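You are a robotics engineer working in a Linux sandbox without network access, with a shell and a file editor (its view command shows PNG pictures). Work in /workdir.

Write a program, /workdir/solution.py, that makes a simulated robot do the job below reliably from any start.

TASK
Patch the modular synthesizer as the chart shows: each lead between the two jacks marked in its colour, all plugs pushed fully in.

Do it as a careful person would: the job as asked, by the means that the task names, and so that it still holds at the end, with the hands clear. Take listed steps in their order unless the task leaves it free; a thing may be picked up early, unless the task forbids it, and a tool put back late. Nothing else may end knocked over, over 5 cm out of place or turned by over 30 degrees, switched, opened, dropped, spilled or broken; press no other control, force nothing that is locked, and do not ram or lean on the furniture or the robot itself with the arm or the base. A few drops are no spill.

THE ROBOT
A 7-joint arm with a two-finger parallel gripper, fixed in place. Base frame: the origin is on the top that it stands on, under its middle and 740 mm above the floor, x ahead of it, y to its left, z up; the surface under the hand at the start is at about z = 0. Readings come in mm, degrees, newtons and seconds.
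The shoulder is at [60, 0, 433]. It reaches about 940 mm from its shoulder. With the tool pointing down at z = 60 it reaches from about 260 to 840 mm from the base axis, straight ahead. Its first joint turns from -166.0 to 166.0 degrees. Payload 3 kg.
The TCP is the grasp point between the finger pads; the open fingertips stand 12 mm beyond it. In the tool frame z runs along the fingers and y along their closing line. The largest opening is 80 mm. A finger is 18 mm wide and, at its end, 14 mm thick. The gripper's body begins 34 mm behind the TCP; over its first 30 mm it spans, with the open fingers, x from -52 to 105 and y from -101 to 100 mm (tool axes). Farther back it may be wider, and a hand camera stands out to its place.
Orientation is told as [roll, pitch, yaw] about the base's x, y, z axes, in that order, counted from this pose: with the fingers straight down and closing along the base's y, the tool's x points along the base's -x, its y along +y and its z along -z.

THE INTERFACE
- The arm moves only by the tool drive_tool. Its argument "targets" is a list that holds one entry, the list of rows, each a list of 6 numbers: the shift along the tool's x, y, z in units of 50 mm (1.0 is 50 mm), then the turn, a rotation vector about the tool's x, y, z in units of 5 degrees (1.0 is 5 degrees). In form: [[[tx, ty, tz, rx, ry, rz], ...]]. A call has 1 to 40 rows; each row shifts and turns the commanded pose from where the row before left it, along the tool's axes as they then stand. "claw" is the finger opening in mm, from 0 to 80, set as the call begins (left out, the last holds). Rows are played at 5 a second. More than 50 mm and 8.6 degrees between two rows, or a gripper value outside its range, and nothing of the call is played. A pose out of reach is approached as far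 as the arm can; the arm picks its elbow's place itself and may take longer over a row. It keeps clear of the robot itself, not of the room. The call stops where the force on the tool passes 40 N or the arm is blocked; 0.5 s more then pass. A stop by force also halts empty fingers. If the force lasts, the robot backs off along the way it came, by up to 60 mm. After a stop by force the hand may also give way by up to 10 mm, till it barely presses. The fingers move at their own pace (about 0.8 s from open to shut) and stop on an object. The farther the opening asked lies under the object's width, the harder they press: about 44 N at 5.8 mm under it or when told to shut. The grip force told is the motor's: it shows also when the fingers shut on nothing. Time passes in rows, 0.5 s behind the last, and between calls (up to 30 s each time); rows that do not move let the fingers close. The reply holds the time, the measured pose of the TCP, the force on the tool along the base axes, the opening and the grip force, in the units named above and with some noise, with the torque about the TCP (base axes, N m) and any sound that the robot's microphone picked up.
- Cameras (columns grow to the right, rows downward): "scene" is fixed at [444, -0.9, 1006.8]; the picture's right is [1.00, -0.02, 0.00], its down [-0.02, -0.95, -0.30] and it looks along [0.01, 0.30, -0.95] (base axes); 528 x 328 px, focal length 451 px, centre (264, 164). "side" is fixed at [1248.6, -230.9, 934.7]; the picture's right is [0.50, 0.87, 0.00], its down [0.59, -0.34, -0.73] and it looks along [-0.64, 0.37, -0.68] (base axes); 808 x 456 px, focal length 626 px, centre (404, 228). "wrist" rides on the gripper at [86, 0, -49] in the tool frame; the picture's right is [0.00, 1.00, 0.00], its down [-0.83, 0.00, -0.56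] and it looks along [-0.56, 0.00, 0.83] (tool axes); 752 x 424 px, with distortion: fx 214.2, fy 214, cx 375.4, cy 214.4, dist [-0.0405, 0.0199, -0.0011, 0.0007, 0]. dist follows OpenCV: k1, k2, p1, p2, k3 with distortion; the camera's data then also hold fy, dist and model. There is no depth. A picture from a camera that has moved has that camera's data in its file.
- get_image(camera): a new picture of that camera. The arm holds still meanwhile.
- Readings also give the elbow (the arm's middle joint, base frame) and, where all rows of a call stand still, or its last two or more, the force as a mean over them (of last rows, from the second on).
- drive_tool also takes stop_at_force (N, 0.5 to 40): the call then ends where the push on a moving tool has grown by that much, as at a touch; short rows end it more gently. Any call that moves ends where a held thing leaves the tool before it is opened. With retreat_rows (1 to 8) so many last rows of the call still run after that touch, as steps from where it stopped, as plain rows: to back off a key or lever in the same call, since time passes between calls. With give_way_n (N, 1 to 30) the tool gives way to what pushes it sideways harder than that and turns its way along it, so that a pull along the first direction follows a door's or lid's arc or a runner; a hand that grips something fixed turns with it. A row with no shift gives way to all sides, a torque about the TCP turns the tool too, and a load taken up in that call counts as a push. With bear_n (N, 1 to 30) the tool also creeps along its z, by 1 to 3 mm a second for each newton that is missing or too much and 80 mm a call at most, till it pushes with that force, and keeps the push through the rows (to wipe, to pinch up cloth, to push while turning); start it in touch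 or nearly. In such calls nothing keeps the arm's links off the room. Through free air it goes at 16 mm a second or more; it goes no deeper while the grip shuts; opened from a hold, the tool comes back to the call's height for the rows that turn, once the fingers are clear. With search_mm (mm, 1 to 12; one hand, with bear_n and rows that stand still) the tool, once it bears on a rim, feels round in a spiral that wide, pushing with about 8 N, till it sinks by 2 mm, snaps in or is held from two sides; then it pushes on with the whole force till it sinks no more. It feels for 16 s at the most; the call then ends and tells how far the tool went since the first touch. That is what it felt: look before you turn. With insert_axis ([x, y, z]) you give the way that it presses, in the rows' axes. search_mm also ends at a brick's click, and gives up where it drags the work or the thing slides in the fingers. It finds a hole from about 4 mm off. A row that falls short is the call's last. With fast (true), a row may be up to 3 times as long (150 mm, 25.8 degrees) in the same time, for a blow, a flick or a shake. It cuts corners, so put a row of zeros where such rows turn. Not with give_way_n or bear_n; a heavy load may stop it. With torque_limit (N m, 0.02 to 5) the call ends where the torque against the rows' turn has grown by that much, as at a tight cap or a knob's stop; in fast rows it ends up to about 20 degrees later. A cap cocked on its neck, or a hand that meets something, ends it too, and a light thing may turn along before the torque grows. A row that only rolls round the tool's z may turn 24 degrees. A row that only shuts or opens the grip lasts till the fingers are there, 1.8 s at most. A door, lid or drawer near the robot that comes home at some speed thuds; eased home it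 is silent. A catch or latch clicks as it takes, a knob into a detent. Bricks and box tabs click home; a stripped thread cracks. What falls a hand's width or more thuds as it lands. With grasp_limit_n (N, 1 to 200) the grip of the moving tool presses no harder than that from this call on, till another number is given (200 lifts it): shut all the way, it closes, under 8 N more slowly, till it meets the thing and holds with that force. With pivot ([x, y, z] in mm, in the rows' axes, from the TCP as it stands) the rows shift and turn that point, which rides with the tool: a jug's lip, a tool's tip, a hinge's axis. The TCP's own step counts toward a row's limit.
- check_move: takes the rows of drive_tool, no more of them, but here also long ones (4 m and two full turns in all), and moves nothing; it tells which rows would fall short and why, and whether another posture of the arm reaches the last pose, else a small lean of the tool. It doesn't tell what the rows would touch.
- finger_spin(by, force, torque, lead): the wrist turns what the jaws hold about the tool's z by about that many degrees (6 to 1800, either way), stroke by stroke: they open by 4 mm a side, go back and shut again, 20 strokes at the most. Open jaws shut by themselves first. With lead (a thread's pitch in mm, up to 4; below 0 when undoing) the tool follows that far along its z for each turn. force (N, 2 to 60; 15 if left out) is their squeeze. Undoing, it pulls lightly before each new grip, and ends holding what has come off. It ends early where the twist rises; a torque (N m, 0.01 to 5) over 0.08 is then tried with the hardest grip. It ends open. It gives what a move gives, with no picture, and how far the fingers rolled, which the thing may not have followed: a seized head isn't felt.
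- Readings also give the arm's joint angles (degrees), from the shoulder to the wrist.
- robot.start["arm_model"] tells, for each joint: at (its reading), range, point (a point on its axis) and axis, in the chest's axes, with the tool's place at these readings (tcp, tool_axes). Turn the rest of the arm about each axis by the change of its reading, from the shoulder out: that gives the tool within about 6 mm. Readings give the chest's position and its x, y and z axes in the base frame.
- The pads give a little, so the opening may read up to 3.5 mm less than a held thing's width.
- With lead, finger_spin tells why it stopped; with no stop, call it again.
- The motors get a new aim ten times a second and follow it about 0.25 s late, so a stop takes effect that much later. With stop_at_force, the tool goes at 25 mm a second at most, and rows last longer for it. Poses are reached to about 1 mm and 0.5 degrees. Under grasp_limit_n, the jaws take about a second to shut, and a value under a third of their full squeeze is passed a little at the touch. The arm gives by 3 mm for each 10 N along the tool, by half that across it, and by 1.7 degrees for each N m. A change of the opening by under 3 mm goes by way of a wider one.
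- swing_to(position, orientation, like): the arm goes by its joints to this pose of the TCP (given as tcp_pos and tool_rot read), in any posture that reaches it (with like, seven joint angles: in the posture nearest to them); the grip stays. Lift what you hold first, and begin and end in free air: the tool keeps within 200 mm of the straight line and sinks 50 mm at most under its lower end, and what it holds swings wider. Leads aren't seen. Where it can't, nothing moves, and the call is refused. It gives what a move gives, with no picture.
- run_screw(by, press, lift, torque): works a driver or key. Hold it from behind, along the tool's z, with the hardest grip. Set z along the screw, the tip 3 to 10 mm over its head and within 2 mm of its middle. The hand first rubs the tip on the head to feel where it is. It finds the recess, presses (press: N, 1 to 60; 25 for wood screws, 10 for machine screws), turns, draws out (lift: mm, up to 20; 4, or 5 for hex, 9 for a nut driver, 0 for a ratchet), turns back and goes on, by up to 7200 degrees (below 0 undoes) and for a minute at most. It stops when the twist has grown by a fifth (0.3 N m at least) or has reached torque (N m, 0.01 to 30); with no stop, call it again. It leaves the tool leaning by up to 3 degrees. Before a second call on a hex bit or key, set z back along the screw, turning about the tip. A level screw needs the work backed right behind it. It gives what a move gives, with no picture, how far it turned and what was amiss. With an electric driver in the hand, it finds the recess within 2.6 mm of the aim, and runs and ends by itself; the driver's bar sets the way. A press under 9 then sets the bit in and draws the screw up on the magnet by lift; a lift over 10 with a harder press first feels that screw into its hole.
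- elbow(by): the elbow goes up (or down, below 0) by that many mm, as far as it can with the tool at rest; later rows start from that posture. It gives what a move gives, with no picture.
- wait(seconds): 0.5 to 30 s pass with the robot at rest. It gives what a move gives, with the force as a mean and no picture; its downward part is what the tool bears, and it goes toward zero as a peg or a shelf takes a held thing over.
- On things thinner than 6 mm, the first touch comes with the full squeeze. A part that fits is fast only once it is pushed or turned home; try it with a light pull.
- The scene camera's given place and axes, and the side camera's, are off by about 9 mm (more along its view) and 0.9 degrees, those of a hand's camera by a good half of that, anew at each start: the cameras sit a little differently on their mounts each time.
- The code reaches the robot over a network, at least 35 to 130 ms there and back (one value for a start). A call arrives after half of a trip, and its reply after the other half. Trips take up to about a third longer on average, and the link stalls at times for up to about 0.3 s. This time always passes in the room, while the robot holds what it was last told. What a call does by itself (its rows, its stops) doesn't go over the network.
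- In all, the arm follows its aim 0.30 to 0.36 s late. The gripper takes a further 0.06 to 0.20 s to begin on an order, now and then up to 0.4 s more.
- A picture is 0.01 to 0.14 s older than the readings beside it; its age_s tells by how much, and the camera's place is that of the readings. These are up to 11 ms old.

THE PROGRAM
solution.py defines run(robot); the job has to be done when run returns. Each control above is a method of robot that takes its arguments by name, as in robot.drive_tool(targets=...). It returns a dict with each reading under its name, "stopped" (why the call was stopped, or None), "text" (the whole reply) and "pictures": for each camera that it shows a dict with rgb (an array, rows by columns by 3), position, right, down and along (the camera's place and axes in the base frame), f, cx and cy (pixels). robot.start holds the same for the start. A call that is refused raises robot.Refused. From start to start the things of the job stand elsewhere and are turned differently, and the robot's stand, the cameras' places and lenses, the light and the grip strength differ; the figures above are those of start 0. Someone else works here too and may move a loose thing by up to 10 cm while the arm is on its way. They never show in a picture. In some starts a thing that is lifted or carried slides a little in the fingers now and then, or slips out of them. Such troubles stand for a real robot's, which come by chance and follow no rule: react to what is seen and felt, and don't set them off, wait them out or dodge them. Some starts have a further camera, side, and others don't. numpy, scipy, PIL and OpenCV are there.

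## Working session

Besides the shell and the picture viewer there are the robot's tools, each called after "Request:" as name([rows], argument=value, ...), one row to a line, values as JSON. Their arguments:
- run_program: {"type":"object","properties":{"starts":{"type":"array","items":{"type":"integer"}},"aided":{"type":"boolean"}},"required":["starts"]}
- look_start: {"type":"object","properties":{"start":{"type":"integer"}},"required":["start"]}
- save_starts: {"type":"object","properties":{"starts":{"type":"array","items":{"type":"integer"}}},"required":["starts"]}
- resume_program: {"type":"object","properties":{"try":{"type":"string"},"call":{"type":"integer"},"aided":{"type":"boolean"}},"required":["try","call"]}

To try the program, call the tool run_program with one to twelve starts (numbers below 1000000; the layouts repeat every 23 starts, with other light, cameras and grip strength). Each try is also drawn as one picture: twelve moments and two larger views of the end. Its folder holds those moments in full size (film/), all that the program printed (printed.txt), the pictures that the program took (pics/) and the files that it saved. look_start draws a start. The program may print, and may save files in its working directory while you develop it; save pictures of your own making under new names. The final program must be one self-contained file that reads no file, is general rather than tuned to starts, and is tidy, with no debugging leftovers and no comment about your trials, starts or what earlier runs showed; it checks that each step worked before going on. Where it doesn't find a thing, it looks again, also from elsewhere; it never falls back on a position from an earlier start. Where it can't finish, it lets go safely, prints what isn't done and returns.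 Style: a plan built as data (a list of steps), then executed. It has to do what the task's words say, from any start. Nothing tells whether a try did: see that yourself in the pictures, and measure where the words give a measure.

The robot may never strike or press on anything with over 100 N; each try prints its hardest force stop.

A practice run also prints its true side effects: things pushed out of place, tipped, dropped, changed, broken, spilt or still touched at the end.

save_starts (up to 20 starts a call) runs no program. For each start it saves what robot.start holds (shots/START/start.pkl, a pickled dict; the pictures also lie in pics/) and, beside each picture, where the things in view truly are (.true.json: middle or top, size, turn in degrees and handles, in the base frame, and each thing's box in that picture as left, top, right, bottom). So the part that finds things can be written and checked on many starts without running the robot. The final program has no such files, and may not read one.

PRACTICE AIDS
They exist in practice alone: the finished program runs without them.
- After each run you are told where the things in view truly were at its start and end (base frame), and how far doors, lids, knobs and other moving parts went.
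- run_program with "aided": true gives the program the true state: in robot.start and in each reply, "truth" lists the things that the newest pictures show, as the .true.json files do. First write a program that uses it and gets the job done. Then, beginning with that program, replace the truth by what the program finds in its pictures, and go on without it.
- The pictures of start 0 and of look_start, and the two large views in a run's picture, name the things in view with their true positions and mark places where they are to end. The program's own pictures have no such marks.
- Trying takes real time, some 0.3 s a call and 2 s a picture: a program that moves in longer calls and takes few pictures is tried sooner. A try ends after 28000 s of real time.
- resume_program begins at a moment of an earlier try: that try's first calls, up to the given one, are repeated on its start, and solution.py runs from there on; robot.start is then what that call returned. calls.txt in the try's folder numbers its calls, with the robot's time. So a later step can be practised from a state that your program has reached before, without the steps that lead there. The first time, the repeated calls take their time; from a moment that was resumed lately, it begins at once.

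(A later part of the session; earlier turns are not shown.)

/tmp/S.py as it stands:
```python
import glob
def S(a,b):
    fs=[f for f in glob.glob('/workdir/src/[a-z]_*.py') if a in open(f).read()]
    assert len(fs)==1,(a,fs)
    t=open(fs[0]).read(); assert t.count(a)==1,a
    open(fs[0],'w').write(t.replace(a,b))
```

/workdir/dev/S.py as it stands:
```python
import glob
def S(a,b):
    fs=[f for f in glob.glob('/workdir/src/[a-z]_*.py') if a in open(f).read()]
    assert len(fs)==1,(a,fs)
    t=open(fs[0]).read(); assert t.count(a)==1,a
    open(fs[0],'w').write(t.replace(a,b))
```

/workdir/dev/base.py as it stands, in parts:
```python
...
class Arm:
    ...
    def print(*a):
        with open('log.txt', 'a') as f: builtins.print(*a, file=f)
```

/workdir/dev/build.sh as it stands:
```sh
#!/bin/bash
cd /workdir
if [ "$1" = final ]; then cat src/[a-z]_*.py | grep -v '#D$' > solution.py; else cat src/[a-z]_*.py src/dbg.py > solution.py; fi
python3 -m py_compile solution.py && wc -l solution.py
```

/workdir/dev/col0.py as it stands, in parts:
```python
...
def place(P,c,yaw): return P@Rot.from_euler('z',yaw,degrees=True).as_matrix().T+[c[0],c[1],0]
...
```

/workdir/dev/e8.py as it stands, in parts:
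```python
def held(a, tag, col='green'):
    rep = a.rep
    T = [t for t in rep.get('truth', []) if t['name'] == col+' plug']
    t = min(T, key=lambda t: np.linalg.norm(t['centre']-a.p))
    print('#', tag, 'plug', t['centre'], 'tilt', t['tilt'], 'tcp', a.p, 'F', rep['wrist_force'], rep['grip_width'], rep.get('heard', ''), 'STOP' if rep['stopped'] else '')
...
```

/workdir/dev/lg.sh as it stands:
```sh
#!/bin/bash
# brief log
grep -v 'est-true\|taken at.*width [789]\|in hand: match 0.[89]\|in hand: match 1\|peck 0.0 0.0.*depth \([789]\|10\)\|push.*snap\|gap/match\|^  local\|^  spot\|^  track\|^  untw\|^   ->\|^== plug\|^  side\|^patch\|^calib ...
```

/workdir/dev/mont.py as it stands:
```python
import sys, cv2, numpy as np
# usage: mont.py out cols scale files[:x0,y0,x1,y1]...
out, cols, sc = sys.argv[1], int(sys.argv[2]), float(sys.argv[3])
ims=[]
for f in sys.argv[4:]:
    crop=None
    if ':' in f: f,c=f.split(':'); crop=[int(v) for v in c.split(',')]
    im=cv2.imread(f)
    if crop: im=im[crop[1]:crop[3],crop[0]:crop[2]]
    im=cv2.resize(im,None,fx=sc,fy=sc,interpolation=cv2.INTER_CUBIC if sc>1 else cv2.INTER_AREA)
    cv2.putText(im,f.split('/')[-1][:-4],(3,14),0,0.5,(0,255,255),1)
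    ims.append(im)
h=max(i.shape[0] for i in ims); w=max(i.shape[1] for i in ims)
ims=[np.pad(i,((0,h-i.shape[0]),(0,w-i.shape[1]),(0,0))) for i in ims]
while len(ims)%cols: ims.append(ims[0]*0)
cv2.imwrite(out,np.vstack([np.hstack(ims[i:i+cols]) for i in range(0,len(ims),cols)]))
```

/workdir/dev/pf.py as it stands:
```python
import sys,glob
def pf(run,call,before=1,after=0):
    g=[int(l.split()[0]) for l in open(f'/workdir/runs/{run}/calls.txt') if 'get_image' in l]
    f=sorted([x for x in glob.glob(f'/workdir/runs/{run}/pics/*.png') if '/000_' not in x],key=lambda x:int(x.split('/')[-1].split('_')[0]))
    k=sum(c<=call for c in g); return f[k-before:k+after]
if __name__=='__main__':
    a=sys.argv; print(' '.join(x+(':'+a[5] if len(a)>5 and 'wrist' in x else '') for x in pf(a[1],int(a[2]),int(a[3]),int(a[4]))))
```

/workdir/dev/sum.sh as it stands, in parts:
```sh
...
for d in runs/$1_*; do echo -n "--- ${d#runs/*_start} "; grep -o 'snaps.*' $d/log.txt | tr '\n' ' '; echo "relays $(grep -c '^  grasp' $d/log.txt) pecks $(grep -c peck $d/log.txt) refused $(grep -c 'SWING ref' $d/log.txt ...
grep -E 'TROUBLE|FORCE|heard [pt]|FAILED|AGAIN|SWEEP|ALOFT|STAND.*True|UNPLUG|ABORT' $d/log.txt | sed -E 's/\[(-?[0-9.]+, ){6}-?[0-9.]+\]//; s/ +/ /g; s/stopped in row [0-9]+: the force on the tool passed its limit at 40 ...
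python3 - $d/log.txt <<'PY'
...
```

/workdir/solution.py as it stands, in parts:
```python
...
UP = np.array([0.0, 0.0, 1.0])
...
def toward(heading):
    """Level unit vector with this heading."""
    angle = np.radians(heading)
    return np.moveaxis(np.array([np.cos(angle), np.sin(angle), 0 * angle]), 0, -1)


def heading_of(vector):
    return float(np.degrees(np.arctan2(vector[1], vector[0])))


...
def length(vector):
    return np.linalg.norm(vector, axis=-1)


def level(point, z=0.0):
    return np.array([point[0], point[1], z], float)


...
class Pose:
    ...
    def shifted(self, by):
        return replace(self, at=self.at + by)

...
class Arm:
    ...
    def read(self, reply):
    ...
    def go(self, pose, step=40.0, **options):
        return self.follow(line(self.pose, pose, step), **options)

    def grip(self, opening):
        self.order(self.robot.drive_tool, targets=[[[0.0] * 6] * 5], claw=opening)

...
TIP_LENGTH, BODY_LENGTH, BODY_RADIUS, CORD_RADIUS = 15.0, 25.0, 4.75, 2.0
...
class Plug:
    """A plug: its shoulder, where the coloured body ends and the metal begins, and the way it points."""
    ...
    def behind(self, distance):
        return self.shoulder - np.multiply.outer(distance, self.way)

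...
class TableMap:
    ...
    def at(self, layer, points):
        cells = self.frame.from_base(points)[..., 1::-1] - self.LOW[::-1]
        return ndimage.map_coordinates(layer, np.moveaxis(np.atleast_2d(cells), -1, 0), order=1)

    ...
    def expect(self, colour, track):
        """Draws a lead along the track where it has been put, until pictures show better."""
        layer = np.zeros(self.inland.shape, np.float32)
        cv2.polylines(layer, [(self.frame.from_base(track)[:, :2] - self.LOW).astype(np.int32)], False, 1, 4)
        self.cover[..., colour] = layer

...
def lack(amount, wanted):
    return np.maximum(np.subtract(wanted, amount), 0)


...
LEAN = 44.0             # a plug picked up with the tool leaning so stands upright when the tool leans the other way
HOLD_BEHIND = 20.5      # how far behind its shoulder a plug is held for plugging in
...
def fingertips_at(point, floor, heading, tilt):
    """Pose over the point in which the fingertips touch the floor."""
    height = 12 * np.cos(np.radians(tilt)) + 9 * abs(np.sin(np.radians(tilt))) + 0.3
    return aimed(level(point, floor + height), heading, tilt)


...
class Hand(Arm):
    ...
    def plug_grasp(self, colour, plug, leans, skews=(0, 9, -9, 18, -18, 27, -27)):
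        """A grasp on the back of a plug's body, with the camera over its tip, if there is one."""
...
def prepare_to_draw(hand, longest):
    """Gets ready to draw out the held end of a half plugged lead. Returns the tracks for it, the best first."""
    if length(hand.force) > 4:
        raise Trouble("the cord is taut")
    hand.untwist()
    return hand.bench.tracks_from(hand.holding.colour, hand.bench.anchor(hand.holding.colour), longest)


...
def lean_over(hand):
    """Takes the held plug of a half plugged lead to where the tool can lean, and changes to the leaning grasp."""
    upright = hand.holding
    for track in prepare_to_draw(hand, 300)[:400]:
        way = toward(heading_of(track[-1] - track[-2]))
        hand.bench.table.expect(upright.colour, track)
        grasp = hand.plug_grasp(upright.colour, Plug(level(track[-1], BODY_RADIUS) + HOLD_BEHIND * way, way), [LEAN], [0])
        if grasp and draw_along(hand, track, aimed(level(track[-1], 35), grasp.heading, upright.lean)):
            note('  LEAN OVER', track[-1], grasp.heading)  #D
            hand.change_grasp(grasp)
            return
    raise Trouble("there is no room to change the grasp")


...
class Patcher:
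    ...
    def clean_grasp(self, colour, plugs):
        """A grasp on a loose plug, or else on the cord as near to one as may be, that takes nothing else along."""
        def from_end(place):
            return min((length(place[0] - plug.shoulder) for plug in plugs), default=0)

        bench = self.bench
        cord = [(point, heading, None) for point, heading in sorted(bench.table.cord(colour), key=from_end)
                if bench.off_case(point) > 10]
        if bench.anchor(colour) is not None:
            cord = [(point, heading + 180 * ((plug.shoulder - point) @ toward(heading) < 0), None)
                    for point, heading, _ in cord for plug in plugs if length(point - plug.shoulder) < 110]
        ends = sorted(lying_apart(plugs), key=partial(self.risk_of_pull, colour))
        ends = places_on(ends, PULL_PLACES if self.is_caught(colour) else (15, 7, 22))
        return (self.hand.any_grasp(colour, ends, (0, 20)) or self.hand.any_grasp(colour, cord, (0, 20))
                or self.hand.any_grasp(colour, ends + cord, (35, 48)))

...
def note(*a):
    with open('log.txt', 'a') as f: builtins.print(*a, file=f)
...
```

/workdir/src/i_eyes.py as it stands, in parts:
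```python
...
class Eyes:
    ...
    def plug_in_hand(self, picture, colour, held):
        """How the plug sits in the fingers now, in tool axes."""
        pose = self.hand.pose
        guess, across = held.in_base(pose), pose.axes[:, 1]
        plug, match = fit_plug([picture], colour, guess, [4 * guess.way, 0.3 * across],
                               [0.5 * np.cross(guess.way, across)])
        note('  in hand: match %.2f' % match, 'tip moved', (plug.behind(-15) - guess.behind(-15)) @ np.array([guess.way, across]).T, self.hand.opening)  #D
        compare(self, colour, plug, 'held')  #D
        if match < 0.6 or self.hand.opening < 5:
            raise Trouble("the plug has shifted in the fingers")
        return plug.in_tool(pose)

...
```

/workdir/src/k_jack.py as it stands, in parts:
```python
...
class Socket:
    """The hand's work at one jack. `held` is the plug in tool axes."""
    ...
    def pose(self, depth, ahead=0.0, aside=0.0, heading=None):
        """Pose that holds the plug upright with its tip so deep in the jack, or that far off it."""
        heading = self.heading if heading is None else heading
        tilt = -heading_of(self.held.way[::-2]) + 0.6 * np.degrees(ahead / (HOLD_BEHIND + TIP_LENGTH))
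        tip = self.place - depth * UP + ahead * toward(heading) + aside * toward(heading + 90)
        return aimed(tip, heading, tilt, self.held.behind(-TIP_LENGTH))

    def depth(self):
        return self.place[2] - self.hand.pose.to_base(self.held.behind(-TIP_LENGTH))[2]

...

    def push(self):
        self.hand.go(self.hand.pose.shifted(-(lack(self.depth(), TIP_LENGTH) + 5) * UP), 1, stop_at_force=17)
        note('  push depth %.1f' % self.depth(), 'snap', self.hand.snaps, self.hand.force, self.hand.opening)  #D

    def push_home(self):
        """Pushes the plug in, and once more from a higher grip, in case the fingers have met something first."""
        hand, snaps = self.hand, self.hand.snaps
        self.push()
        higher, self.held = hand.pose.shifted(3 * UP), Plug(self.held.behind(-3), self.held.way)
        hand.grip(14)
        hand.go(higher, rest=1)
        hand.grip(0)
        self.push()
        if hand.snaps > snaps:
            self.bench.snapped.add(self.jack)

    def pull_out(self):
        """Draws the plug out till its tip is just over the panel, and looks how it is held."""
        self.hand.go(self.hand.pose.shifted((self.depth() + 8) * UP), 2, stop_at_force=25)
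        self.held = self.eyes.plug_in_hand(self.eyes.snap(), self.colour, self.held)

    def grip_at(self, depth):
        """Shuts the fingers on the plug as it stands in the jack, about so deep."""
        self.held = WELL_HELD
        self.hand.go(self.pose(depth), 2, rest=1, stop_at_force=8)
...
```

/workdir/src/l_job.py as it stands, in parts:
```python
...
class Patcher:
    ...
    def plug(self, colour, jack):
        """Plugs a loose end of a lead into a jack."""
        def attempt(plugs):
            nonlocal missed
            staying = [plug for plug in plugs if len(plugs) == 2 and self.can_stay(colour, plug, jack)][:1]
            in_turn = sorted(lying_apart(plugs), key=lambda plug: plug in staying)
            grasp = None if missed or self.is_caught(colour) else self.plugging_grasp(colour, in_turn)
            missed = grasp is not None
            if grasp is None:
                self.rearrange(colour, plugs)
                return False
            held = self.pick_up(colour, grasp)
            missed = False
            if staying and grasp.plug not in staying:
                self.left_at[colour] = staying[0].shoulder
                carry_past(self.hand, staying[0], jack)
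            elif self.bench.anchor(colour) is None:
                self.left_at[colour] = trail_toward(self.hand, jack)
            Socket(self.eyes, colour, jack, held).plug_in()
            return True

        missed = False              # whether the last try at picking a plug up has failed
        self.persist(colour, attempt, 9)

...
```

Request:
run_program(starts=[316,14,18,13], aided=true)

```text
start 316: the program ran to its end; ended at 1650 s after 978 calls; force stops 1, the hardest at 54 N; side effects: none; picture: runs/054_start316/film.png
truly, at the start (base frame, mm): yellow patch lead middle [249.0, 179.0, 12.0]; yellow plug middle [154.0, 112.0, 5.0], turned 156.0 degrees; yellow plug middle [189.0, 95.0, 5.0], turned 156.0 degrees; blue patch lead middle [545.0, 223.0, 2.0]; blue plug middle [507.0, 112.0, 5.0], turned 171.0 degrees; blue plug middle [546.0, 106.0, 5.0], turned 171.0 degrees; red patch lead middle [72.0, 393.0, 2.0]; red plug middle [-14.0, 314.0, 5.0], turned 143.0 degrees; red plug middle [17.0, 289.0, 5.0], turned 143.0 degrees; green patch lead middle [407.0, 233.0, 2.0]; green plug middle [381.0, 119.0, 5.0], turned 178.0 degrees; green plug middle [422.0, 117.0, 5.0], turned 177.0 degrees; patch chart middle [411.0, 550.0, 133.0], turned 8.0 degrees; modular synthesizer middle [297.0, 299.0, 34.0], turned 15.0 degrees; brown block middle [760.0, 392.0, 60.0], turned 4.0 degrees; teal block middle [760.0, 302.0, 45.0], turned -1.0 degrees
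truly, at the end (base frame, mm): yellow patch lead middle [195.0, 194.0, 58.0]; yellow plug middle [254.0, 236.0, 63.0], turned 101.0 degrees; yellow plug middle [185.0, 222.0, 63.0], turned 63.0 degrees; blue patch lead middle [291.0, 273.0, 82.0]; blue plug middle [219.0, 229.0, 63.0], turned -157.0 degrees; blue plug middle [322.0, 250.0, 63.0], turned -19.0 degrees; red patch lead middle [335.0, 233.0, 80.0]; red plug middle [288.0, 243.0, 63.0], turned -162.0 degrees; red plug middle [391.0, 264.0, 63.0], turned -53.0 degrees; green patch lead middle [385.0, 253.0, 86.0]; green plug middle [425.0, 271.0, 63.0], turned 110.0 degrees; green plug middle [357.0, 257.0, 63.0], turned -67.0 degrees; orange block middle [760.0, 212.0, 30.0], turned 5.0 degrees
Setback with the blue lead: the plug cannot be picked up as it lies.
Setback with the green lead: the fingers missed the lead.
Setback with the green lead: the fingers missed the lead.
Setback with the green lead: the fingers missed the lead.
Setback with the green lead: the fingers missed the lead.
Setback with the green lead: the fingers missed the lead.
Setback with the green lead: the fingers missed the lead.
Setback with the green lead: the fingers missed the lead.
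Setback with the red lead: the plug cannot be picked up as it lies.
All leads are patched.

start 14: the program ran to its end; ended at 2442 s after 1404 calls; force stops 0; side effects: patch red a is still touched; picture: runs/054_start14/film.png
truly, at the start (base frame, mm): yellow patch lead middle [186.0, 184.0, 2.0]; yellow plug middle [220.0, 72.0, 5.0], turned -153.0 degrees; yellow plug middle [256.0, 90.0, 5.0], turned -153.0 degrees; blue patch lead middle [699.0, 432.0, 2.0]; blue plug middle [668.0, 319.0, 5.0], turned 174.0 degrees; blue plug middle [707.0, 315.0, 5.0], turned 174.0 degrees; red patch lead middle [121.0, 439.0, 2.0]; red plug middle [38.0, 356.0, 5.0], turned 145.0 degrees; red plug middle [71.0, 333.0, 5.0], turned 145.0 degrees; green patch lead middle [615.0, 272.0, 2.0]; green plug middle [547.0, 181.0, 5.0], turned 146.0 degrees; green plug middle [580.0, 158.0, 5.0], turned 146.0 degrees; modular synthesizer middle [390.0, 312.0, 34.0], turned -6.0 degrees
truly, at the end (base frame, mm): yellow patch lead middle [317.0, 340.0, 87.0]; yellow plug middle [263.0, 278.0, 63.0], turned 10.0 degrees; yellow plug middle [333.0, 271.0, 65.0], turned -171.0 degrees; blue patch lead middle [361.0, 331.0, 82.0]; blue plug middle [403.0, 264.0, 63.0], turned 10.0 degrees; blue plug middle [298.0, 275.0, 63.0], turned 35.0 degrees; red patch lead middle [450.0, 205.0, 69.0]; red plug middle [419.0, 42.0, 31.0], turned 12.0 degrees; red plug middle [369.0, 268.0, 63.0], turned 161.0 degrees; green patch lead middle [452.0, 233.0, 58.0]; green plug middle [506.0, 253.0, 63.0], turned 179.0 degrees; green plug middle [438.0, 261.0, 63.0], turned -174.0 degrees; modular synthesizer middle [390.0, 312.0, 34.0], turned -6.0 degrees
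Setback with the blue lead: the plug cannot be picked up as it lies.
Setback with the yellow lead: the plug cannot be picked up as it lies.
Setback with the green lead: the tip did not find the hole.
Setback with the green lead: the fingers missed the lead.
Setback with the green lead: the plug has shifted in the fingers.
Setback with the green lead: the fingers missed the lead.
Setback with the green lead: the fingers missed the lead.
Setback with the red lead: the plug has shifted in the fingers.
Setback with the red lead: the fingers missed the lead.
Setback with the red lead: the plug has shifted in the fingers.
Setback with the red lead: the fingers missed the lead.
Setback with the red lead: the tip did not find the hole.
Setback with the red lead: the tip did not find the hole.

start 18: the program ran to its end; ended at 1740 s after 980 calls; force stops 0; side effects: none; picture: runs/054_start18/film.png
truly, at the start (base frame, mm): yellow patch lead middle [171.0, -188.0, 2.0]; yellow plug middle [66.0, -135.0, 5.0], turned 73.0 degrees; yellow plug middle [55.0, -173.0, 5.0], turned 73.0 degrees; blue patch lead middle [154.0, -597.0, 2.0]; blue plug middle [39.0, -566.0, 5.0], turned 91.0 degrees; blue plug middle [39.0, -606.0, 5.0], turned 91.0 degrees; red patch lead middle [357.0, -2.0, 2.0]; red plug middle [240.0, 7.0, 5.0], turned 96.0 degrees; red plug middle [244.0, -32.0, 5.0], turned 96.0 degrees; green patch lead middle [247.0, -515.0, 2.0]; green plug middle [130.0, -527.0, 5.0], turned 106.0 degrees; green plug middle [141.0, -566.0, 5.0], turned 106.0 degrees; modular synthesizer middle [221.0, -304.0, 34.0], turned -89.0 degrees; patch chart middle [510.0, -327.0, 133.0], turned -91.0 degrees
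truly, at the end (base frame, mm): yellow patch lead middle [113.0, -204.0, 84.0]; yellow plug middle [137.0, -199.0, 63.0], turned 4.0 degrees; yellow plug middle [149.0, -268.0, 63.0], turned -178.0 degrees; blue patch lead middle [219.0, -280.0, 86.0]; blue plug middle [143.0, -234.0, 63.0], turned 111.0 degrees; blue plug middle [161.0, -337.0, 63.0], turned 162.0 degrees; red patch lead middle [118.0, -333.0, 64.0]; red plug middle [155.0, -303.0, 63.0], turned 111.0 degrees; red plug middle [173.0, -407.0, 63.0], turned -122.0 degrees; green patch lead middle [168.0, -438.0, 69.0]; green plug middle [178.0, -441.0, 63.0], turned 73.0 degrees; green plug middle [167.0, -372.0, 64.0], turned 109.0 degrees
Setback with the yellow lead: the cord did not come out from under the case (stopped in row 14: the held thing left the tool; the commanded pose is now the measured one).
Setback with the yellow lead: the fingers missed the lead.
Setback with the blue lead: the arm fell short of a pose.
Setback with the red lead: the tip did not find the hole.
Setback with the red lead: the hand met something as it leaned over.
All leads are patched.

start 13: the program ran to its end; ended at 2273 s after 1255 calls; force stops 0; side effects: none; picture: runs/054_start13/film.png
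truly, at the start (base frame, mm): yellow patch lead middle [376.0, -51.0, 2.0]; yellow plug middle [264.0, -84.0, 5.0], turned 116.0 degrees; yellow plug middle [281.0, -120.0, 5.0], turned 116.0 degrees; blue patch lead middle [672.0, -330.0, 2.0]; blue plug middle [567.0, -384.0, 5.0], turned 153.0 degrees; blue plug middle [603.0, -402.0, 5.0], turned 153.0 degrees; red patch lead middle [338.0, 37.0, 2.0]; red plug middle [221.0, 30.0, 5.0], turned 103.0 degrees; red plug middle [230.0, -9.0, 5.0], turned 103.0 degrees; green patch lead middle [760.0, -189.0, 2.0]; green plug middle [669.0, -263.0, 5.0], turned 139.0 degrees; green plug middle [699.0, -289.0, 5.0], turned 139.0 degrees; patch chart middle [676.0, 110.0, 133.0], turned -43.0 degrees; modular synthesizer middle [535.0, -106.0, 34.0], turned -64.0 degrees
truly, at the end (base frame, mm): yellow patch lead middle [444.0, -46.0, 95.0]; yellow plug middle [437.0, -20.0, 63.0], turned 84.0 degrees; yellow plug middle [469.0, -83.0, 63.0], turned -135.0 degrees; blue patch lead middle [543.0, -111.0, 86.0]; blue plug middle [453.0, -52.0, 63.0], turned 125.0 degrees; blue plug middle [501.0, -145.0, 63.0], turned 84.0 degrees; red patch lead middle [475.0, -141.0, 68.0]; red plug middle [485.0, -114.0, 63.0], turned 113.0 degrees; red plug middle [533.0, -207.0, 63.0], turned -35.0 degrees; green patch lead middle [529.0, -218.0, 77.0]; green plug middle [517.0, -176.0, 63.0], turned 117.0 degrees; green plug middle [549.0, -239.0, 63.0], turned -73.0 degrees; modular synthesizer middle [534.0, -109.0, 34.0], turned -63.0 degrees
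Setback with the blue lead: the fingers missed the lead.
Setback with the blue lead: the plug cannot be picked up as it lies.
Setback with the blue lead: the tip did not find the hole.
Setback with the red lead: the tip did not find the hole.
Setback with the red lead: the fingers missed the lead.
Setback with the red lead: the fingers missed the lead.
Setback with the green lead: the tip did not find the hole.
Setback with the green lead: the fingers missed the lead.
Setback with the green lead: the fingers missed the lead.
Setback with the green lead: the fingers missed the lead.
All leads are patched.
```

```bash
cd /workdir; for s in 316 14 13; do echo "=== $s"; grep -E "^== plug|taken at|LEAN|caged|leaned|in hand|TROUBLE|FORCE|push depth|taut" runs/054_start$s/log.txt | sed -E 's/\[(-?[0-9.]+, ){6}-?[0-9.]+\]//; s/ +/ /g; s/taken at \[[^]]*\]/T/; s/== plug the /\n# /; s/lead into //; s/LEAN OVER \[ ?([-0-9]+)\.?[0-9]* ([-0-9]+)[^]]*\] (-?[0-9]+).*/LO(\1,\2,\3)/; s/caged at \[[^]]*\]/C/; s/leaned \[ ?[-0-9.]+ [-0-9.]+ ([-0-9.]+) ?\].*/L\1/; s/in hand: match/M/; s/tip moved \[ ?([-0-9.]+).*/\1/; s/push depth ([0-9.]+).*/P\1/; s/TROUBLE the (.{14}).*call=/!\1 c/; s/ width /\//; s/ z //' | tr -d '\n' | sed 's/# /\n/g' | cut -c1-900; echo; done
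```

```text
=== 316
 T12.4/5.9 T15.1/2.6
yellow jack 1 T12.4/8.2 T15.0/8.4 M 0.94 1. P16.0 P20.4
blue jack 2 FORCE STOP 235 stopped in row 1: the force on the tool passed its limit at 54 N (the readings are from af {'claw': 0} T15.5/8.5 T15.1/8.2 M 0.93 0.8 P14.6 P15.0
blue jack 5 !plug cannot be c318 T12.4/8.7 T14.7/8.2 LO(410,69,-84) C 8.2 L1.4 T15.1/8.4 M 0.89 4.9 P15.8 P20.1
yellow jack 3 T14.7/8.2 LO(306,-41,-87) C 8.2 L2. T15.1/8.2 M 0.93 -0.2 P15.7 P22.2
green jack 6 T15.1/8.6 M 0.87 0.4 P14.2 P15.9 T71.5/8.5 M 0.93 -6.3 P14.9 P16.4 T73.3/8.6 M 0.90 -4. M 0.90 0.4 P15.2 P20.5
green jack 8 T14.6/0.0 !fingers missed c559 T16.1/0.2 !fingers missed c581 T15.2/0.2 !fingers missed c599 T12.9/0.0 !fingers missed c617 T16.0/0.1 !fingers missed c635 T15.2/0.0 !fingers missed c653 T18.1/0.0 !fingers missed c671 T12.4/2.8 taut 58.249073583379996 [-0.5 1.6 -0.2] T12.4/8.2 LO(320,-41,-96) C 8.2 L1.8 T15.4/8.9 M 0.90 -2.5 P15.7 P19.5
red jack 4 T15.1/8.2 M 0.93 -0.9 P16.7 P21.6
red jack 7 !plug cannot be c854 T12.6/8.7 T12.6/8.8 LO(312,-35,-84) C 8.7 L1.4 T14.9/8.7 M 0.94 -9.3 P10.0 P13.1 T76.8/8.9 M 0.91 0.5 P15.8 P20.7

=== 14

yellow jack 1 T14.5/8.3 T15.1/8.5 M 0.95 -0. P14.6 P19.3
blue jack 2 !plug cannot be c144 T12.2/8.6 T15.0/8.6 M 0.96 0.3 P14.7 P15.0
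blue jack 5 T16.4/8.8 LO(450,26,-80) C 8.8 L3. T15.1/8.3 M 0.94 -2. P14.7 P20.5
yellow jack 3 !plug cannot be c297 T12.4/8.7 T14.3/8.4 LO(361,4,-92) C 8.4 L2.4 T15.3/8.5 M 0.94 -10.6 P10.4 P13.4
green jack 6 T15.3/8.2 M 0.95 5.4 P12.5 P12.3 T77.0/8.4 M 0.92 0.3 P15.2 P15.4
green jack 8 T17.2/8.5 LO(406,-37,-95) C 8.5 L5.4 T15.2/8.4 M 0.82 -16. !tip did not fi c556 T12.7/8.6 LO(437,-39,-89) C 8.6 L4.7 T15.3/0.1 !fingers missed c604 T12.5/8.1 T12.4/8.2 LO(406,-37,-95) C 8.2 L2.1 T16.4/2.6 M 1.00 -12.8 !plug has shift c670 T12.3/8.2 LO(406,-37,-95) C 8.2 L3.3 T15.1/0.1 !fingers missed c715 T12.4/8.3 T12.3/8.4 LO(559,-13,-65) C 8.4 L3.8 T15.2/0.1 !fingers missed c775 T12.4/8.4 T12.4/8.3 LO(464,2,-83) C 8.3 L2.2 T15.0/8.5 M 0.94 7.6 P15.7 P19.7
red jack 4 T15.1/8.5 M 0.94 0.5 P14.9 P15.1
red jack 7 T13.6/8.3 LO(399,-30,-83) C 8.3 L0.9 T15.3/2.5 M 0.98 -10.2 !plug has shift c941 T12.2/8.5 LO(336,-30,-95) C 8.5 L2. T15.0/0.0 !fingers missed c988 T12.8/8.3 T14.7/8.3 LO(460,-17,-71) C 8.3 L2.5 T15.2/2.4 M 0.99 -10.1 !plug has shift c1057 T12.3/8.6 LO(336,-30,-95) C 8.6 L3.1 T15.0/0.0 !fingers missed c1099 T12.4/8.2 T14.7/8.4 LO(518,8,-59) C 8.4 L1.1 T15.1/8.7 M 0.89 -16. !tip did not fi c1235 taut 106.16681715939899 [-1. 1.7 0.9] T12.4/8.4 LO(422,13,-77) C 8.4 L2.4 T15.3/8.6 M 0.82 -15.9 !tip did not fi c1361 T12.3/8.3 taut 39.56833838534885 [ 0.2 0.4 -0.3] LO(422,13,-77) !plug could not c1403

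=== 13
 T12.5/5.8
yellow jack 1 T16.0/8.6 M 0.95 -0.7 P14.6 P14.8
blue jack 2 T15.4/8.7 M 0.90 -0.2 P14.9 P20.0
blue jack 5 T15.2/0.0 !fingers missed c203 !plug cannot be c222 T15.4/8.7 T12.5/8.7 LO(317,-319,-116) C 8.6 L2.6 T15.2/8.3 M 0.63 -16. !tip did not fi c352 T12.5/8.2 LO(385,-335,-125) C 8.2 L2.4 T15.2/8.5 M 0.91 4. P14.8 P22.1
yellow jack 3 T13.9/8.4 LO(225,-233,-134) C 8.4 L2.2 T15.1/8.9 M 0.97 -13.6 P7.6 P10.5 T78.2/8.8 M 0.94 -0.2 P15.0 P21.2
red jack 4 T15.0/8.5 M 0.89 -0.1 P14.6 P20.8
red jack 7 T14.5/8.5 LO(218,-251,-152) C 8.5 L0.9 T15.2/8.4 M 0.68 -16. !tip did not fi c646 T12.6/8.4 LO(273,-327,-134) C 8.4 L2. T15.0/0.0 !fingers missed c692 T12.8/8.2 T12.4/8.1 LO(349,-382,-116) C 8.5 L2.4 T15.2/0.0 !fingers missed c751 T12.4/8.4 T12.2/8.6 LO(344,-332,-122) C 8.6 L2.6 T15.1/9.1 M 0.91 -2. P16.5 P20.8
green jack 6 T15.5/8.5 T15.1/8.0 M 0.90 0.8 P14.5 P20.9
green jack 8 T13.1/8.6 LO(237,-285,-158) C 8.6 L2.5 T15.0/9.1 M 0.87 -16. !tip did not fi c1000 T12.5/8.7 LO(299,-353,-140) C 8.2 L1.9 T15.0/0.0 !fingers missed c1046 T12.3/8.6 T12.5/8.3 LO(220,-224,-170) C 8.3 L1.9 T15.2/0.0 !fingers missed c1105 T12.5/8.4 T12.5/8.6 LO(381,-444,-116) C 8.2 L2.6 T15.2/0.0 !fingers missed c1162 T12.2/8.5 T12.3/8.5 LO(277,-164,177) C 8.5 L2.6 T15.3/8.6 M 0.83 4.2 P15.5 P20.6
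```

```bash
cd /workdir && dev/lg.sh 054_start316 150 | grep -A26 "green open \[7\]" | head -40; grep -B4 -A1 "FORCE" runs/054_start316/log.txt | cut -c1-140; python3 dev/mont.py v/a.png 3 1.0 $(python3 dev/pf.py 054_start316 559 4 2 170,40,590,360)
```

```text
green open [7] [([73,-81,7],98,0)] t=977 c553 map14
 grasp green cord [ 11 -104 0.] turn 180 tilt -12
 taken at [-0.4 -0.5 0.7] z 14.6 width 0.0
 TROUBLE the fingers missed the lead t=991 c559
green open [7] [([74,-77,6],105,0)] t=1005 c571 map15
 grasp green cord [ 8 -140 0.] turn 200 tilt 0
 taken at [-0.1 0.4 3.8] z 16.1 width 0.2
 TROUBLE the fingers missed the lead t=1026 c581
green open [7] [([75,-76,5],99,0)] t=1039 c593 map16
 grasp green cord [ 14 -105 0.] turn 0 tilt 35
 taken at [-0.3 0.5 -0.1] z 15.2 width 0.2
 TROUBLE the fingers missed the lead t=1053 c599
green open [7] [([75,-74,6],101,0)] t=1067 c611 map17
 grasp green cord [ 18 -117 0.] turn 180 tilt 0
 taken at [-0.1 0.1 0.6] z 12.9 width 0.0
 TROUBLE the fingers missed the lead t=1081 c617
green open [7] [([83,-84,6],90,0)] t=1094 c629 map18
 grasp green cord [ 6 -128 0.] turn 200 tilt 0
 taken at [0.3 0.6 3.7] z 16.0 width 0.1
 TROUBLE the fingers missed the lead t=1107 c635
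green open [7] [([84,-84,6],86,0)] t=1120 c647 map19
 grasp green cord [ 6 -128 0.] turn 20 tilt 35
 taken at [-0.3 -0.1 -0.1] z 15.2 width 0.0
 TROUBLE the fingers missed the lead t=1135 c653
green open [7] [([89,-80,7],86,0)] t=1149 c665 map20
 grasp green cord [ 5 -127 0.] turn 48 tilt 18
 taken at [0.4 0.5 3.6] z 18.1 width 0.0
 TROUBLE the fingers missed the lead t=1164 c671
 full survey
green open [7] [] t=1195 c698 map21
 ALOFT air22
 grasp green plug [ -29 -112 15.] turn 0 tilt 0 litter inf
 taken at [-1.2 0.9 -2.7] z 12.4 width 2.8
 taut 58.249073583379996 [-0.5 1.6 -0.2]
green open [7] [([-1,-302,3],-55,0)] t=1257 c737 map23
 LEAN OVER [320.7 -41 0 ] -96.98382188616937
 caged at [-0.3 0.4 0.1] 8.2
 leaned [-0.6 -0 1.8] [ 0.4 -0.6 -0.2]
 peck 0.0 0.0 [ 0.6 -0.3 -0 ] depth 2.0 [0.5 0.4 1.3]
 peck -1.8 0.0 [ 0.5 -0 -0.6] depth 8.4 [0.9 0.6 2.3]
== plug the blue lead into jack 2
  full survey
blue open [1, 4] [([204, -240, 6], -20, 0)] t=418 call=229 map07
  grasp blue plug [ 213. -220.    7.] turn -20 tilt 18 litter 6
   FORCE STOP 235 stopped in row 1: the force on the tool passed its limit at 54 N (the readings are from af {'claw': 0}
  taken at [0.3 0.3 1. ] z 15.5 width 8.5
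```

View /workdir/v/a.png

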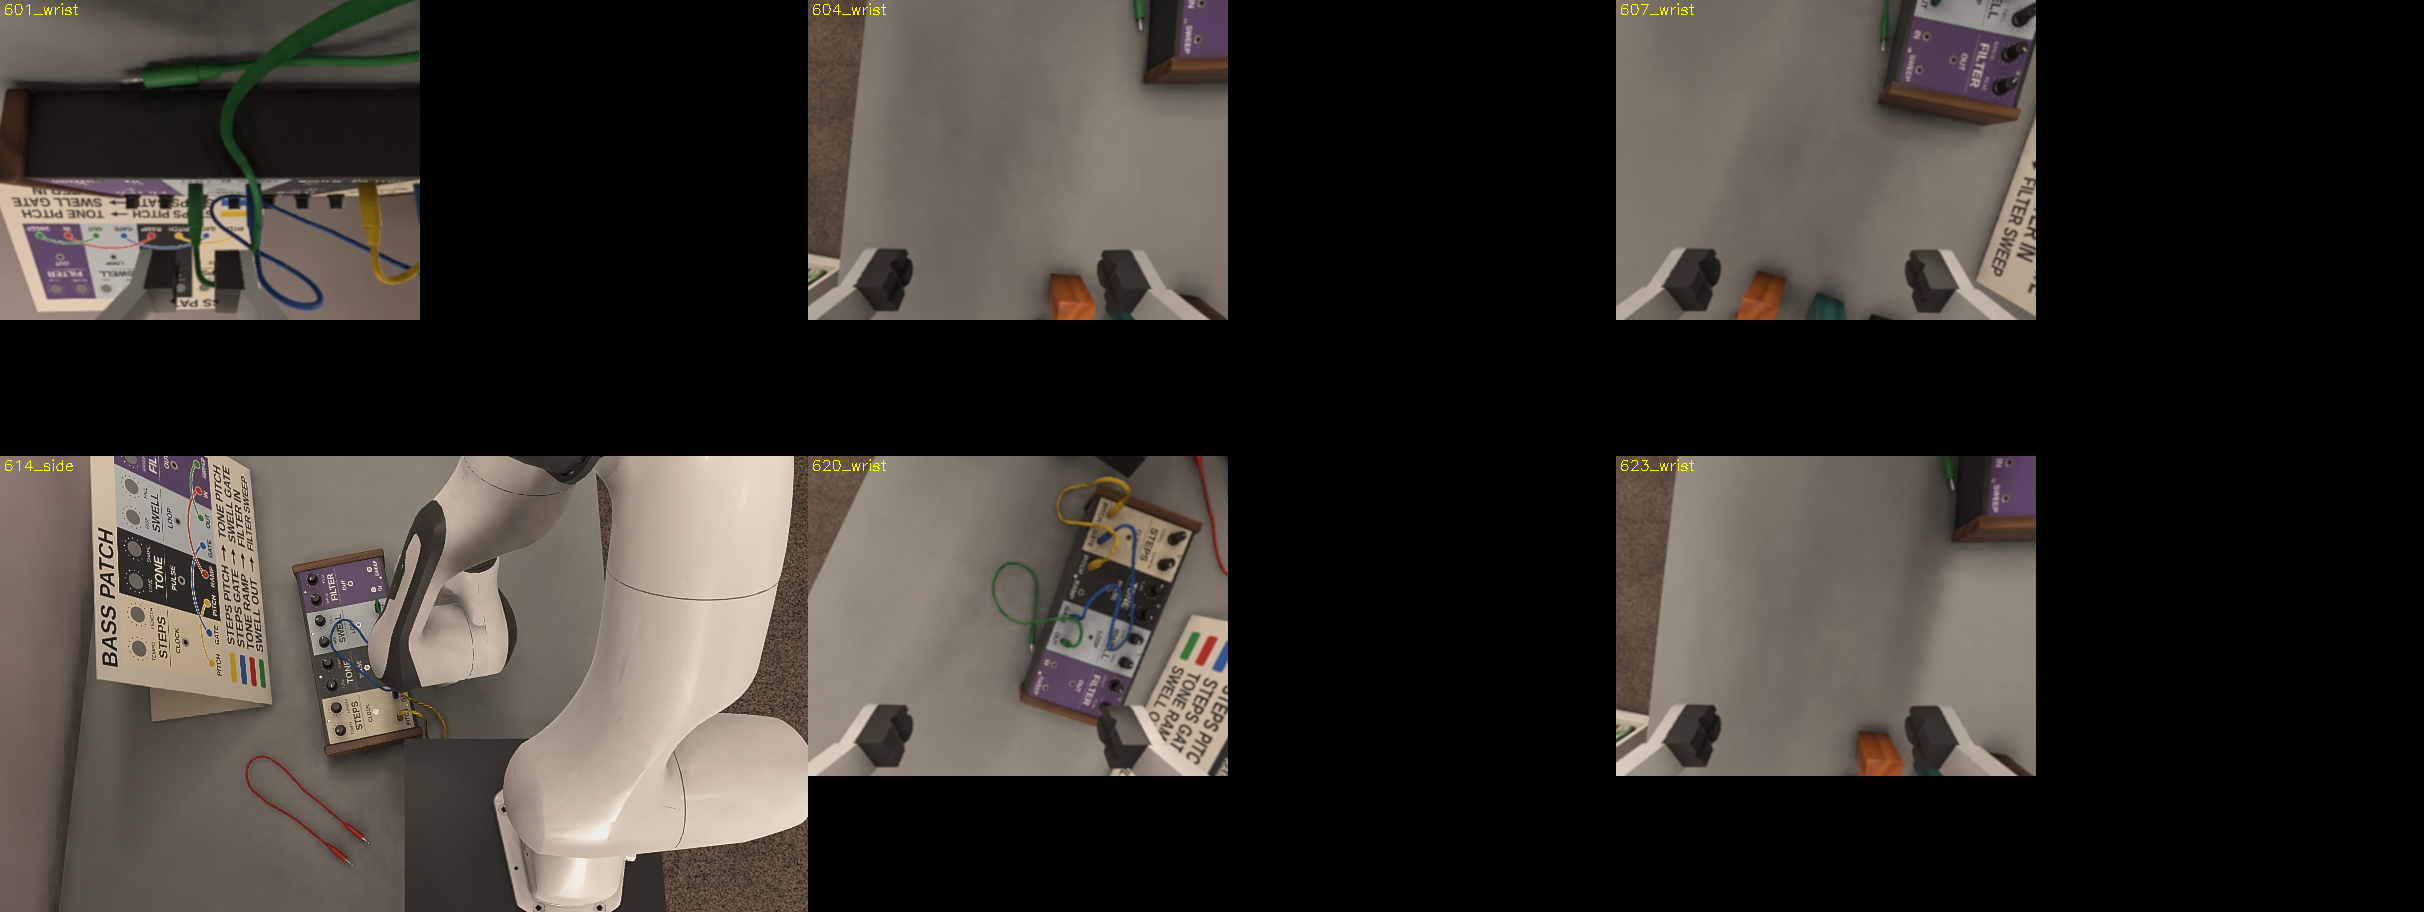

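```bash
cd /workdir && cat > /tmp/e.py <<'EOF'
exec(open('dev/S.py').read())
S('''prepare_to_draw(hand, 300)[:400]:
        way = toward(heading_of(track[-1] - track[-2]))
        hand.bench.table.expect(upright.colour, track)
        grasp = hand.plug_grasp(upright.colour, Plug(level(track[-1], BODY_RADIUS) + HOLD_BEHIND * way, way), [LEAN], [0])
''','''prepare_to_draw(hand, 260)[:400]:
        way = toward(heading_of(track[-1] - track[-2]))
        plug = Plug(level(track[-1], BODY_RADIUS) + HOLD_BEHIND * way, way)
        hand.bench.table.expect(upright.colour, track)
        grasp = hand.plug_grasp(upright.colour, plug, [LEAN], [0])
''')
S('''                    for point, heading, _ in cord for plug in plugs if length(point - plug.shoulder) < 110]
''','''                    for point, heading, _ in cord for plug in plugs
                    if length(point - plug.shoulder) < 110 and len(self.hand.failed) < 2]
''')
s=open('src/k_jack.py').read()
a=s.index('    def push(self)'); b=s.index('    def pull_out')
s=s[:a]+'''    def push(self):
        self.hand.go(self.hand.pose.shifted((self.depth() - TIP_LENGTH - 5.5) * UP), 1, stop_at_force=17)
        note('  push depth %.1f' % self.depth(), 'snap', self.hand.snaps, self.hand.force, self.hand.opening)  #D

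    def grip_higher(self, by):
        higher = self.hand.pose.shifted(by * UP)
        self.held = Plug(self.held.behind(-by), self.held.way)
        self.hand.grip(14)
        self.hand.go(higher, rest=1)
        self.hand.grip(0)

    def push_home(self):
        """Pushes the plug in; if it stays short, again from a higher grip, as the fingers may have met something."""
        hand, snaps = self.hand, self.hand.snaps
        self.push()
        if self.depth() < TIP_LENGTH - 0.6:
            room = hand.pose.at[2] - fingertips_at(self.place, self.place[2], 0, hand.pose.tilt).at[2]
            note('  room %.1f' % room)  #D
            self.grip_higher(max(min(TIP_LENGTH - self.depth() + 6 - room, 12), 1.5))
            self.push()
        if hand.snaps > snaps:
            self.bench.snapped.add(self.jack)

'''+s[b:]
open('src/k_jack.py','w').write(s)
EOF
python3 /tmp/e.py; dev/build.sh; python3 - <<'EOF'
from solution import *
import types
b=types.SimpleNamespace(jack=lambda j:np.array([400,200,53.]),front=-90)
s=Socket(types.SimpleNamespace(hand=None,bench=b),0,0); p=s.pose(15); print(p, p.at[2]-fingertips_at(s.place,53,0,p.tilt).at[2])
EOF
```

```text
2274 solution.py
Pose(at=array([400. , 189.6,  73.5]), heading=270.0, tilt=np.float64(-46.00000000000001)) 5.420732567448354
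```

```bash
cd /workdir && cat > /tmp/e.py <<'EOF'
s=open('src/k_jack.py').read()
a=s.index('    def push_home'); b=s.index('    def pull_out')
s=s[:a]+'''    def push_home(self):
        """Pushes the plug in; again from a higher grip if the fingers may have met the panel or a cord on it."""
        hand, snaps = self.hand, self.hand.snaps
        self.push()
        room = hand.pose.at[2] - fingertips_at(self.place, self.place[2], 0, hand.pose.tilt).at[2]
        fingers_low = room < 2 * CORD_RADIUS + 0.5
        if fingers_low:
            note('  room %.1f' % room)  #D
            self.grip_higher(lack(self.depth(), TIP_LENGTH) + 6 - room)
        if fingers_low or self.depth() < TIP_LENGTH - 1.2:
            self.push()
        if hand.snaps > snaps:
            self.bench.snapped.add(self.jack)

'''+s[b:]
open('src/k_jack.py','w').write(s)
EOF
python3 /tmp/e.py; dev/build.sh && echo "FORCE_UPRIGHT=True; LIMIT=7" >> solution.py; cat > dev/lo.sh <<'EOF'
#!/bin/bash
cd /workdir
for d in runs/$1_*; do echo "=== $d"; grep -E "^== plug|taken at|LEAN|leaned|in hand|TROUBLE|FORCE|push depth|taut|room " $d/log.txt | sed -E 's/\[(-?[0-9.]+, ){6}-?[0-9.]+\]//; s/ +/ /g; s/taken at .* width /T/; s/== plug the /\n# /; s/lead into jack //; s/LEAN OVER.*/LO/; s/leaned \[ ?[-0-9.]+ [-0-9.]+ ([-0-9.]+) ?\].*/L\1/; s/in hand: match /M/; s/tip moved \[ ?([-0-9.]+).*/\1/; s/push depth ([0-9.]+).*/P\1/; s/TROUBLE the (.{14}).*call=/!\1 c/; s/ stopped in row.*limit at ([0-9]+).*\{/ \1N {/' | tr -d '\n' | sed 's/# /\n/g' | cut -c1-500; echo; done
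EOF
chmod +x dev/lo.sh
```

```text
2276 solution.py
```

Request:
run_program(starts=[316,14,13], aided=true)

```text
start 316: the program ran to its end; ended at 1290 s after 809 calls; force stops 0; side effects: none; picture: runs/055_start316/film.png
truly, at the start (base frame, mm): yellow patch lead middle [249.0, 179.0, 12.0]; yellow plug middle [154.0, 112.0, 5.0], turned 156.0 degrees; yellow plug middle [189.0, 95.0, 5.0], turned 156.0 degrees; blue patch lead middle [545.0, 223.0, 2.0]; blue plug middle [507.0, 112.0, 5.0], turned 171.0 degrees; blue plug middle [546.0, 106.0, 5.0], turned 171.0 degrees; red patch lead middle [72.0, 393.0, 2.0]; red plug middle [-14.0, 314.0, 5.0], turned 143.0 degrees; red plug middle [17.0, 289.0, 5.0], turned 143.0 degrees; green patch lead middle [407.0, 233.0, 2.0]; green plug middle [381.0, 119.0, 5.0], turned 178.0 degrees; green plug middle [422.0, 117.0, 5.0], turned 177.0 degrees; patch chart middle [411.0, 550.0, 133.0], turned 8.0 degrees; modular synthesizer middle [297.0, 299.0, 34.0], turned 15.0 degrees; brown block middle [760.0, 392.0, 60.0], turned 4.0 degrees; teal block middle [760.0, 302.0, 45.0], turned -1.0 degrees
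truly, at the end (base frame, mm): yellow patch lead middle [222.0, 217.0, 86.0]; yellow plug middle [247.0, 230.0, 65.0], turned 58.0 degrees; yellow plug middle [178.0, 221.0, 63.0], turned 164.0 degrees; blue patch lead middle [257.0, 300.0, 81.0]; blue plug middle [212.0, 226.0, 63.0], turned -147.0 degrees; blue plug middle [317.0, 239.0, 63.0], turned 177.0 degrees; red patch lead middle [335.0, 253.0, 92.0]; red plug middle [282.0, 234.0, 63.0], turned -170.0 degrees; red plug middle [386.0, 247.0, 63.0], turned -111.0 degrees; green patch lead middle [382.0, 239.0, 78.0]; green plug middle [351.0, 243.0, 63.0], turned -131.0 degrees; green plug middle [421.0, 252.0, 63.0], turned -93.0 degrees
Setback with the green lead: the hand was stopped on its way (stopped in row 6: the held thing left the tool; the commanded pose is now the measured one).
Setback with the yellow lead: the arm fell short of a pose.
Setback with the yellow lead: the synthesizer is not where it was.
Setback with the yellow lead: the synthesizer is not where it was.
Setback with the blue lead: the plug cannot be picked up as it lies.
Setback with the red lead: the plug cannot be picked up as it lies.
All leads are patched.

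start 14: the program ran to its end; ended at 1795 s after 1059 calls; force stops 0; side effects: none; picture: runs/055_start14/film.png
truly, at the start (base frame, mm): yellow patch lead middle [186.0, 184.0, 2.0]; yellow plug middle [220.0, 72.0, 5.0], turned -153.0 degrees; yellow plug middle [256.0, 90.0, 5.0], turned -153.0 degrees; blue patch lead middle [699.0, 432.0, 2.0]; blue plug middle [668.0, 319.0, 5.0], turned 174.0 degrees; blue plug middle [707.0, 315.0, 5.0], turned 174.0 degrees; red patch lead middle [121.0, 439.0, 2.0]; red plug middle [38.0, 356.0, 5.0], turned 145.0 degrees; red plug middle [71.0, 333.0, 5.0], turned 145.0 degrees; green patch lead middle [615.0, 272.0, 2.0]; green plug middle [547.0, 181.0, 5.0], turned 146.0 degrees; green plug middle [580.0, 158.0, 5.0], turned 146.0 degrees; modular synthesizer middle [390.0, 312.0, 34.0], turned -6.0 degrees
truly, at the end (base frame, mm): yellow patch lead middle [254.0, 266.0, 66.0]; yellow plug middle [263.0, 278.0, 63.0], turned -166.0 degrees; yellow plug middle [333.0, 271.0, 63.0], turned -104.0 degrees; blue patch lead middle [320.0, 255.0, 72.0]; blue plug middle [298.0, 275.0, 63.0], turned -157.0 degrees; blue plug middle [403.0, 264.0, 64.0], turned -29.0 degrees; red patch lead middle [442.0, 313.0, 136.0]; red plug middle [472.0, 258.0, 63.0], turned 127.0 degrees; red plug middle [368.0, 268.0, 64.0], turned 180.0 degrees; green patch lead middle [499.0, 298.0, 83.0]; green plug middle [507.0, 254.0, 63.0], turned -5.0 degrees; green plug middle [437.0, 261.0, 63.0], turned -169.0 degrees
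Setback with the blue lead: the plug cannot be picked up as it lies.
Setback with the green lead: the tip did not find the hole.
Setback with the red lead: the tip did not find the hole.
Setback with the red lead: the plug has shifted in the fingers.
Setback with the red lead: the fingers missed the lead.
All leads are patched.

start 13: the program ran to its end; ended at 1661 s after 932 calls; force stops 2, the hardest at 40 N; side effects: none; picture: runs/055_start13/film.png
truly, at the start (base frame, mm): yellow patch lead middle [376.0, -51.0, 2.0]; yellow plug middle [264.0, -84.0, 5.0], turned 116.0 degrees; yellow plug middle [281.0, -120.0, 5.0], turned 116.0 degrees; blue patch lead middle [672.0, -330.0, 2.0]; blue plug middle [567.0, -384.0, 5.0], turned 153.0 degrees; blue plug middle [603.0, -402.0, 5.0], turned 153.0 degrees; red patch lead middle [338.0, 37.0, 2.0]; red plug middle [221.0, 30.0, 5.0], turned 103.0 degrees; red plug middle [230.0, -9.0, 5.0], turned 103.0 degrees; green patch lead middle [760.0, -189.0, 2.0]; green plug middle [669.0, -263.0, 5.0], turned 139.0 degrees; green plug middle [699.0, -289.0, 5.0], turned 139.0 degrees; patch chart middle [676.0, 110.0, 133.0], turned -43.0 degrees; modular synthesizer middle [535.0, -106.0, 34.0], turned -64.0 degrees
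truly, at the end (base frame, mm): yellow patch lead middle [461.0, -120.0, 81.0]; yellow plug middle [458.0, -100.0, 64.0], turned 10.0 degrees; yellow plug middle [421.0, -41.0, 63.0], turned 95.0 degrees; blue patch lead middle [499.0, -134.0, 99.0]; blue plug middle [496.0, -159.0, 63.0], turned -45.0 degrees; blue plug middle [440.0, -71.0, 63.0], turned 131.0 degrees; red patch lead middle [486.0, -135.0, 77.0]; red plug middle [477.0, -130.0, 63.0], turned 134.0 degrees; red plug middle [534.0, -218.0, 63.0], turned -51.0 degrees; green patch lead middle [595.0, -237.0, 88.0]; green plug middle [515.0, -189.0, 63.0], turned 124.0 degrees; green plug middle [553.0, -247.0, 63.0], turned 105.0 degrees; modular synthesizer middle [525.0, -120.0, 34.0], turned -57.0 degrees
Setback with the yellow lead: the plug cannot be picked up as it lies.
Setback with the green lead: the tip did not find the hole.
Setback with the green lead: the plug has shifted in the fingers.
Setback with the green lead: the fingers missed the lead.
Setback with the green lead: the fingers missed the lead.
Setback with the green lead: the fingers missed the lead.
All leads are patched.
```

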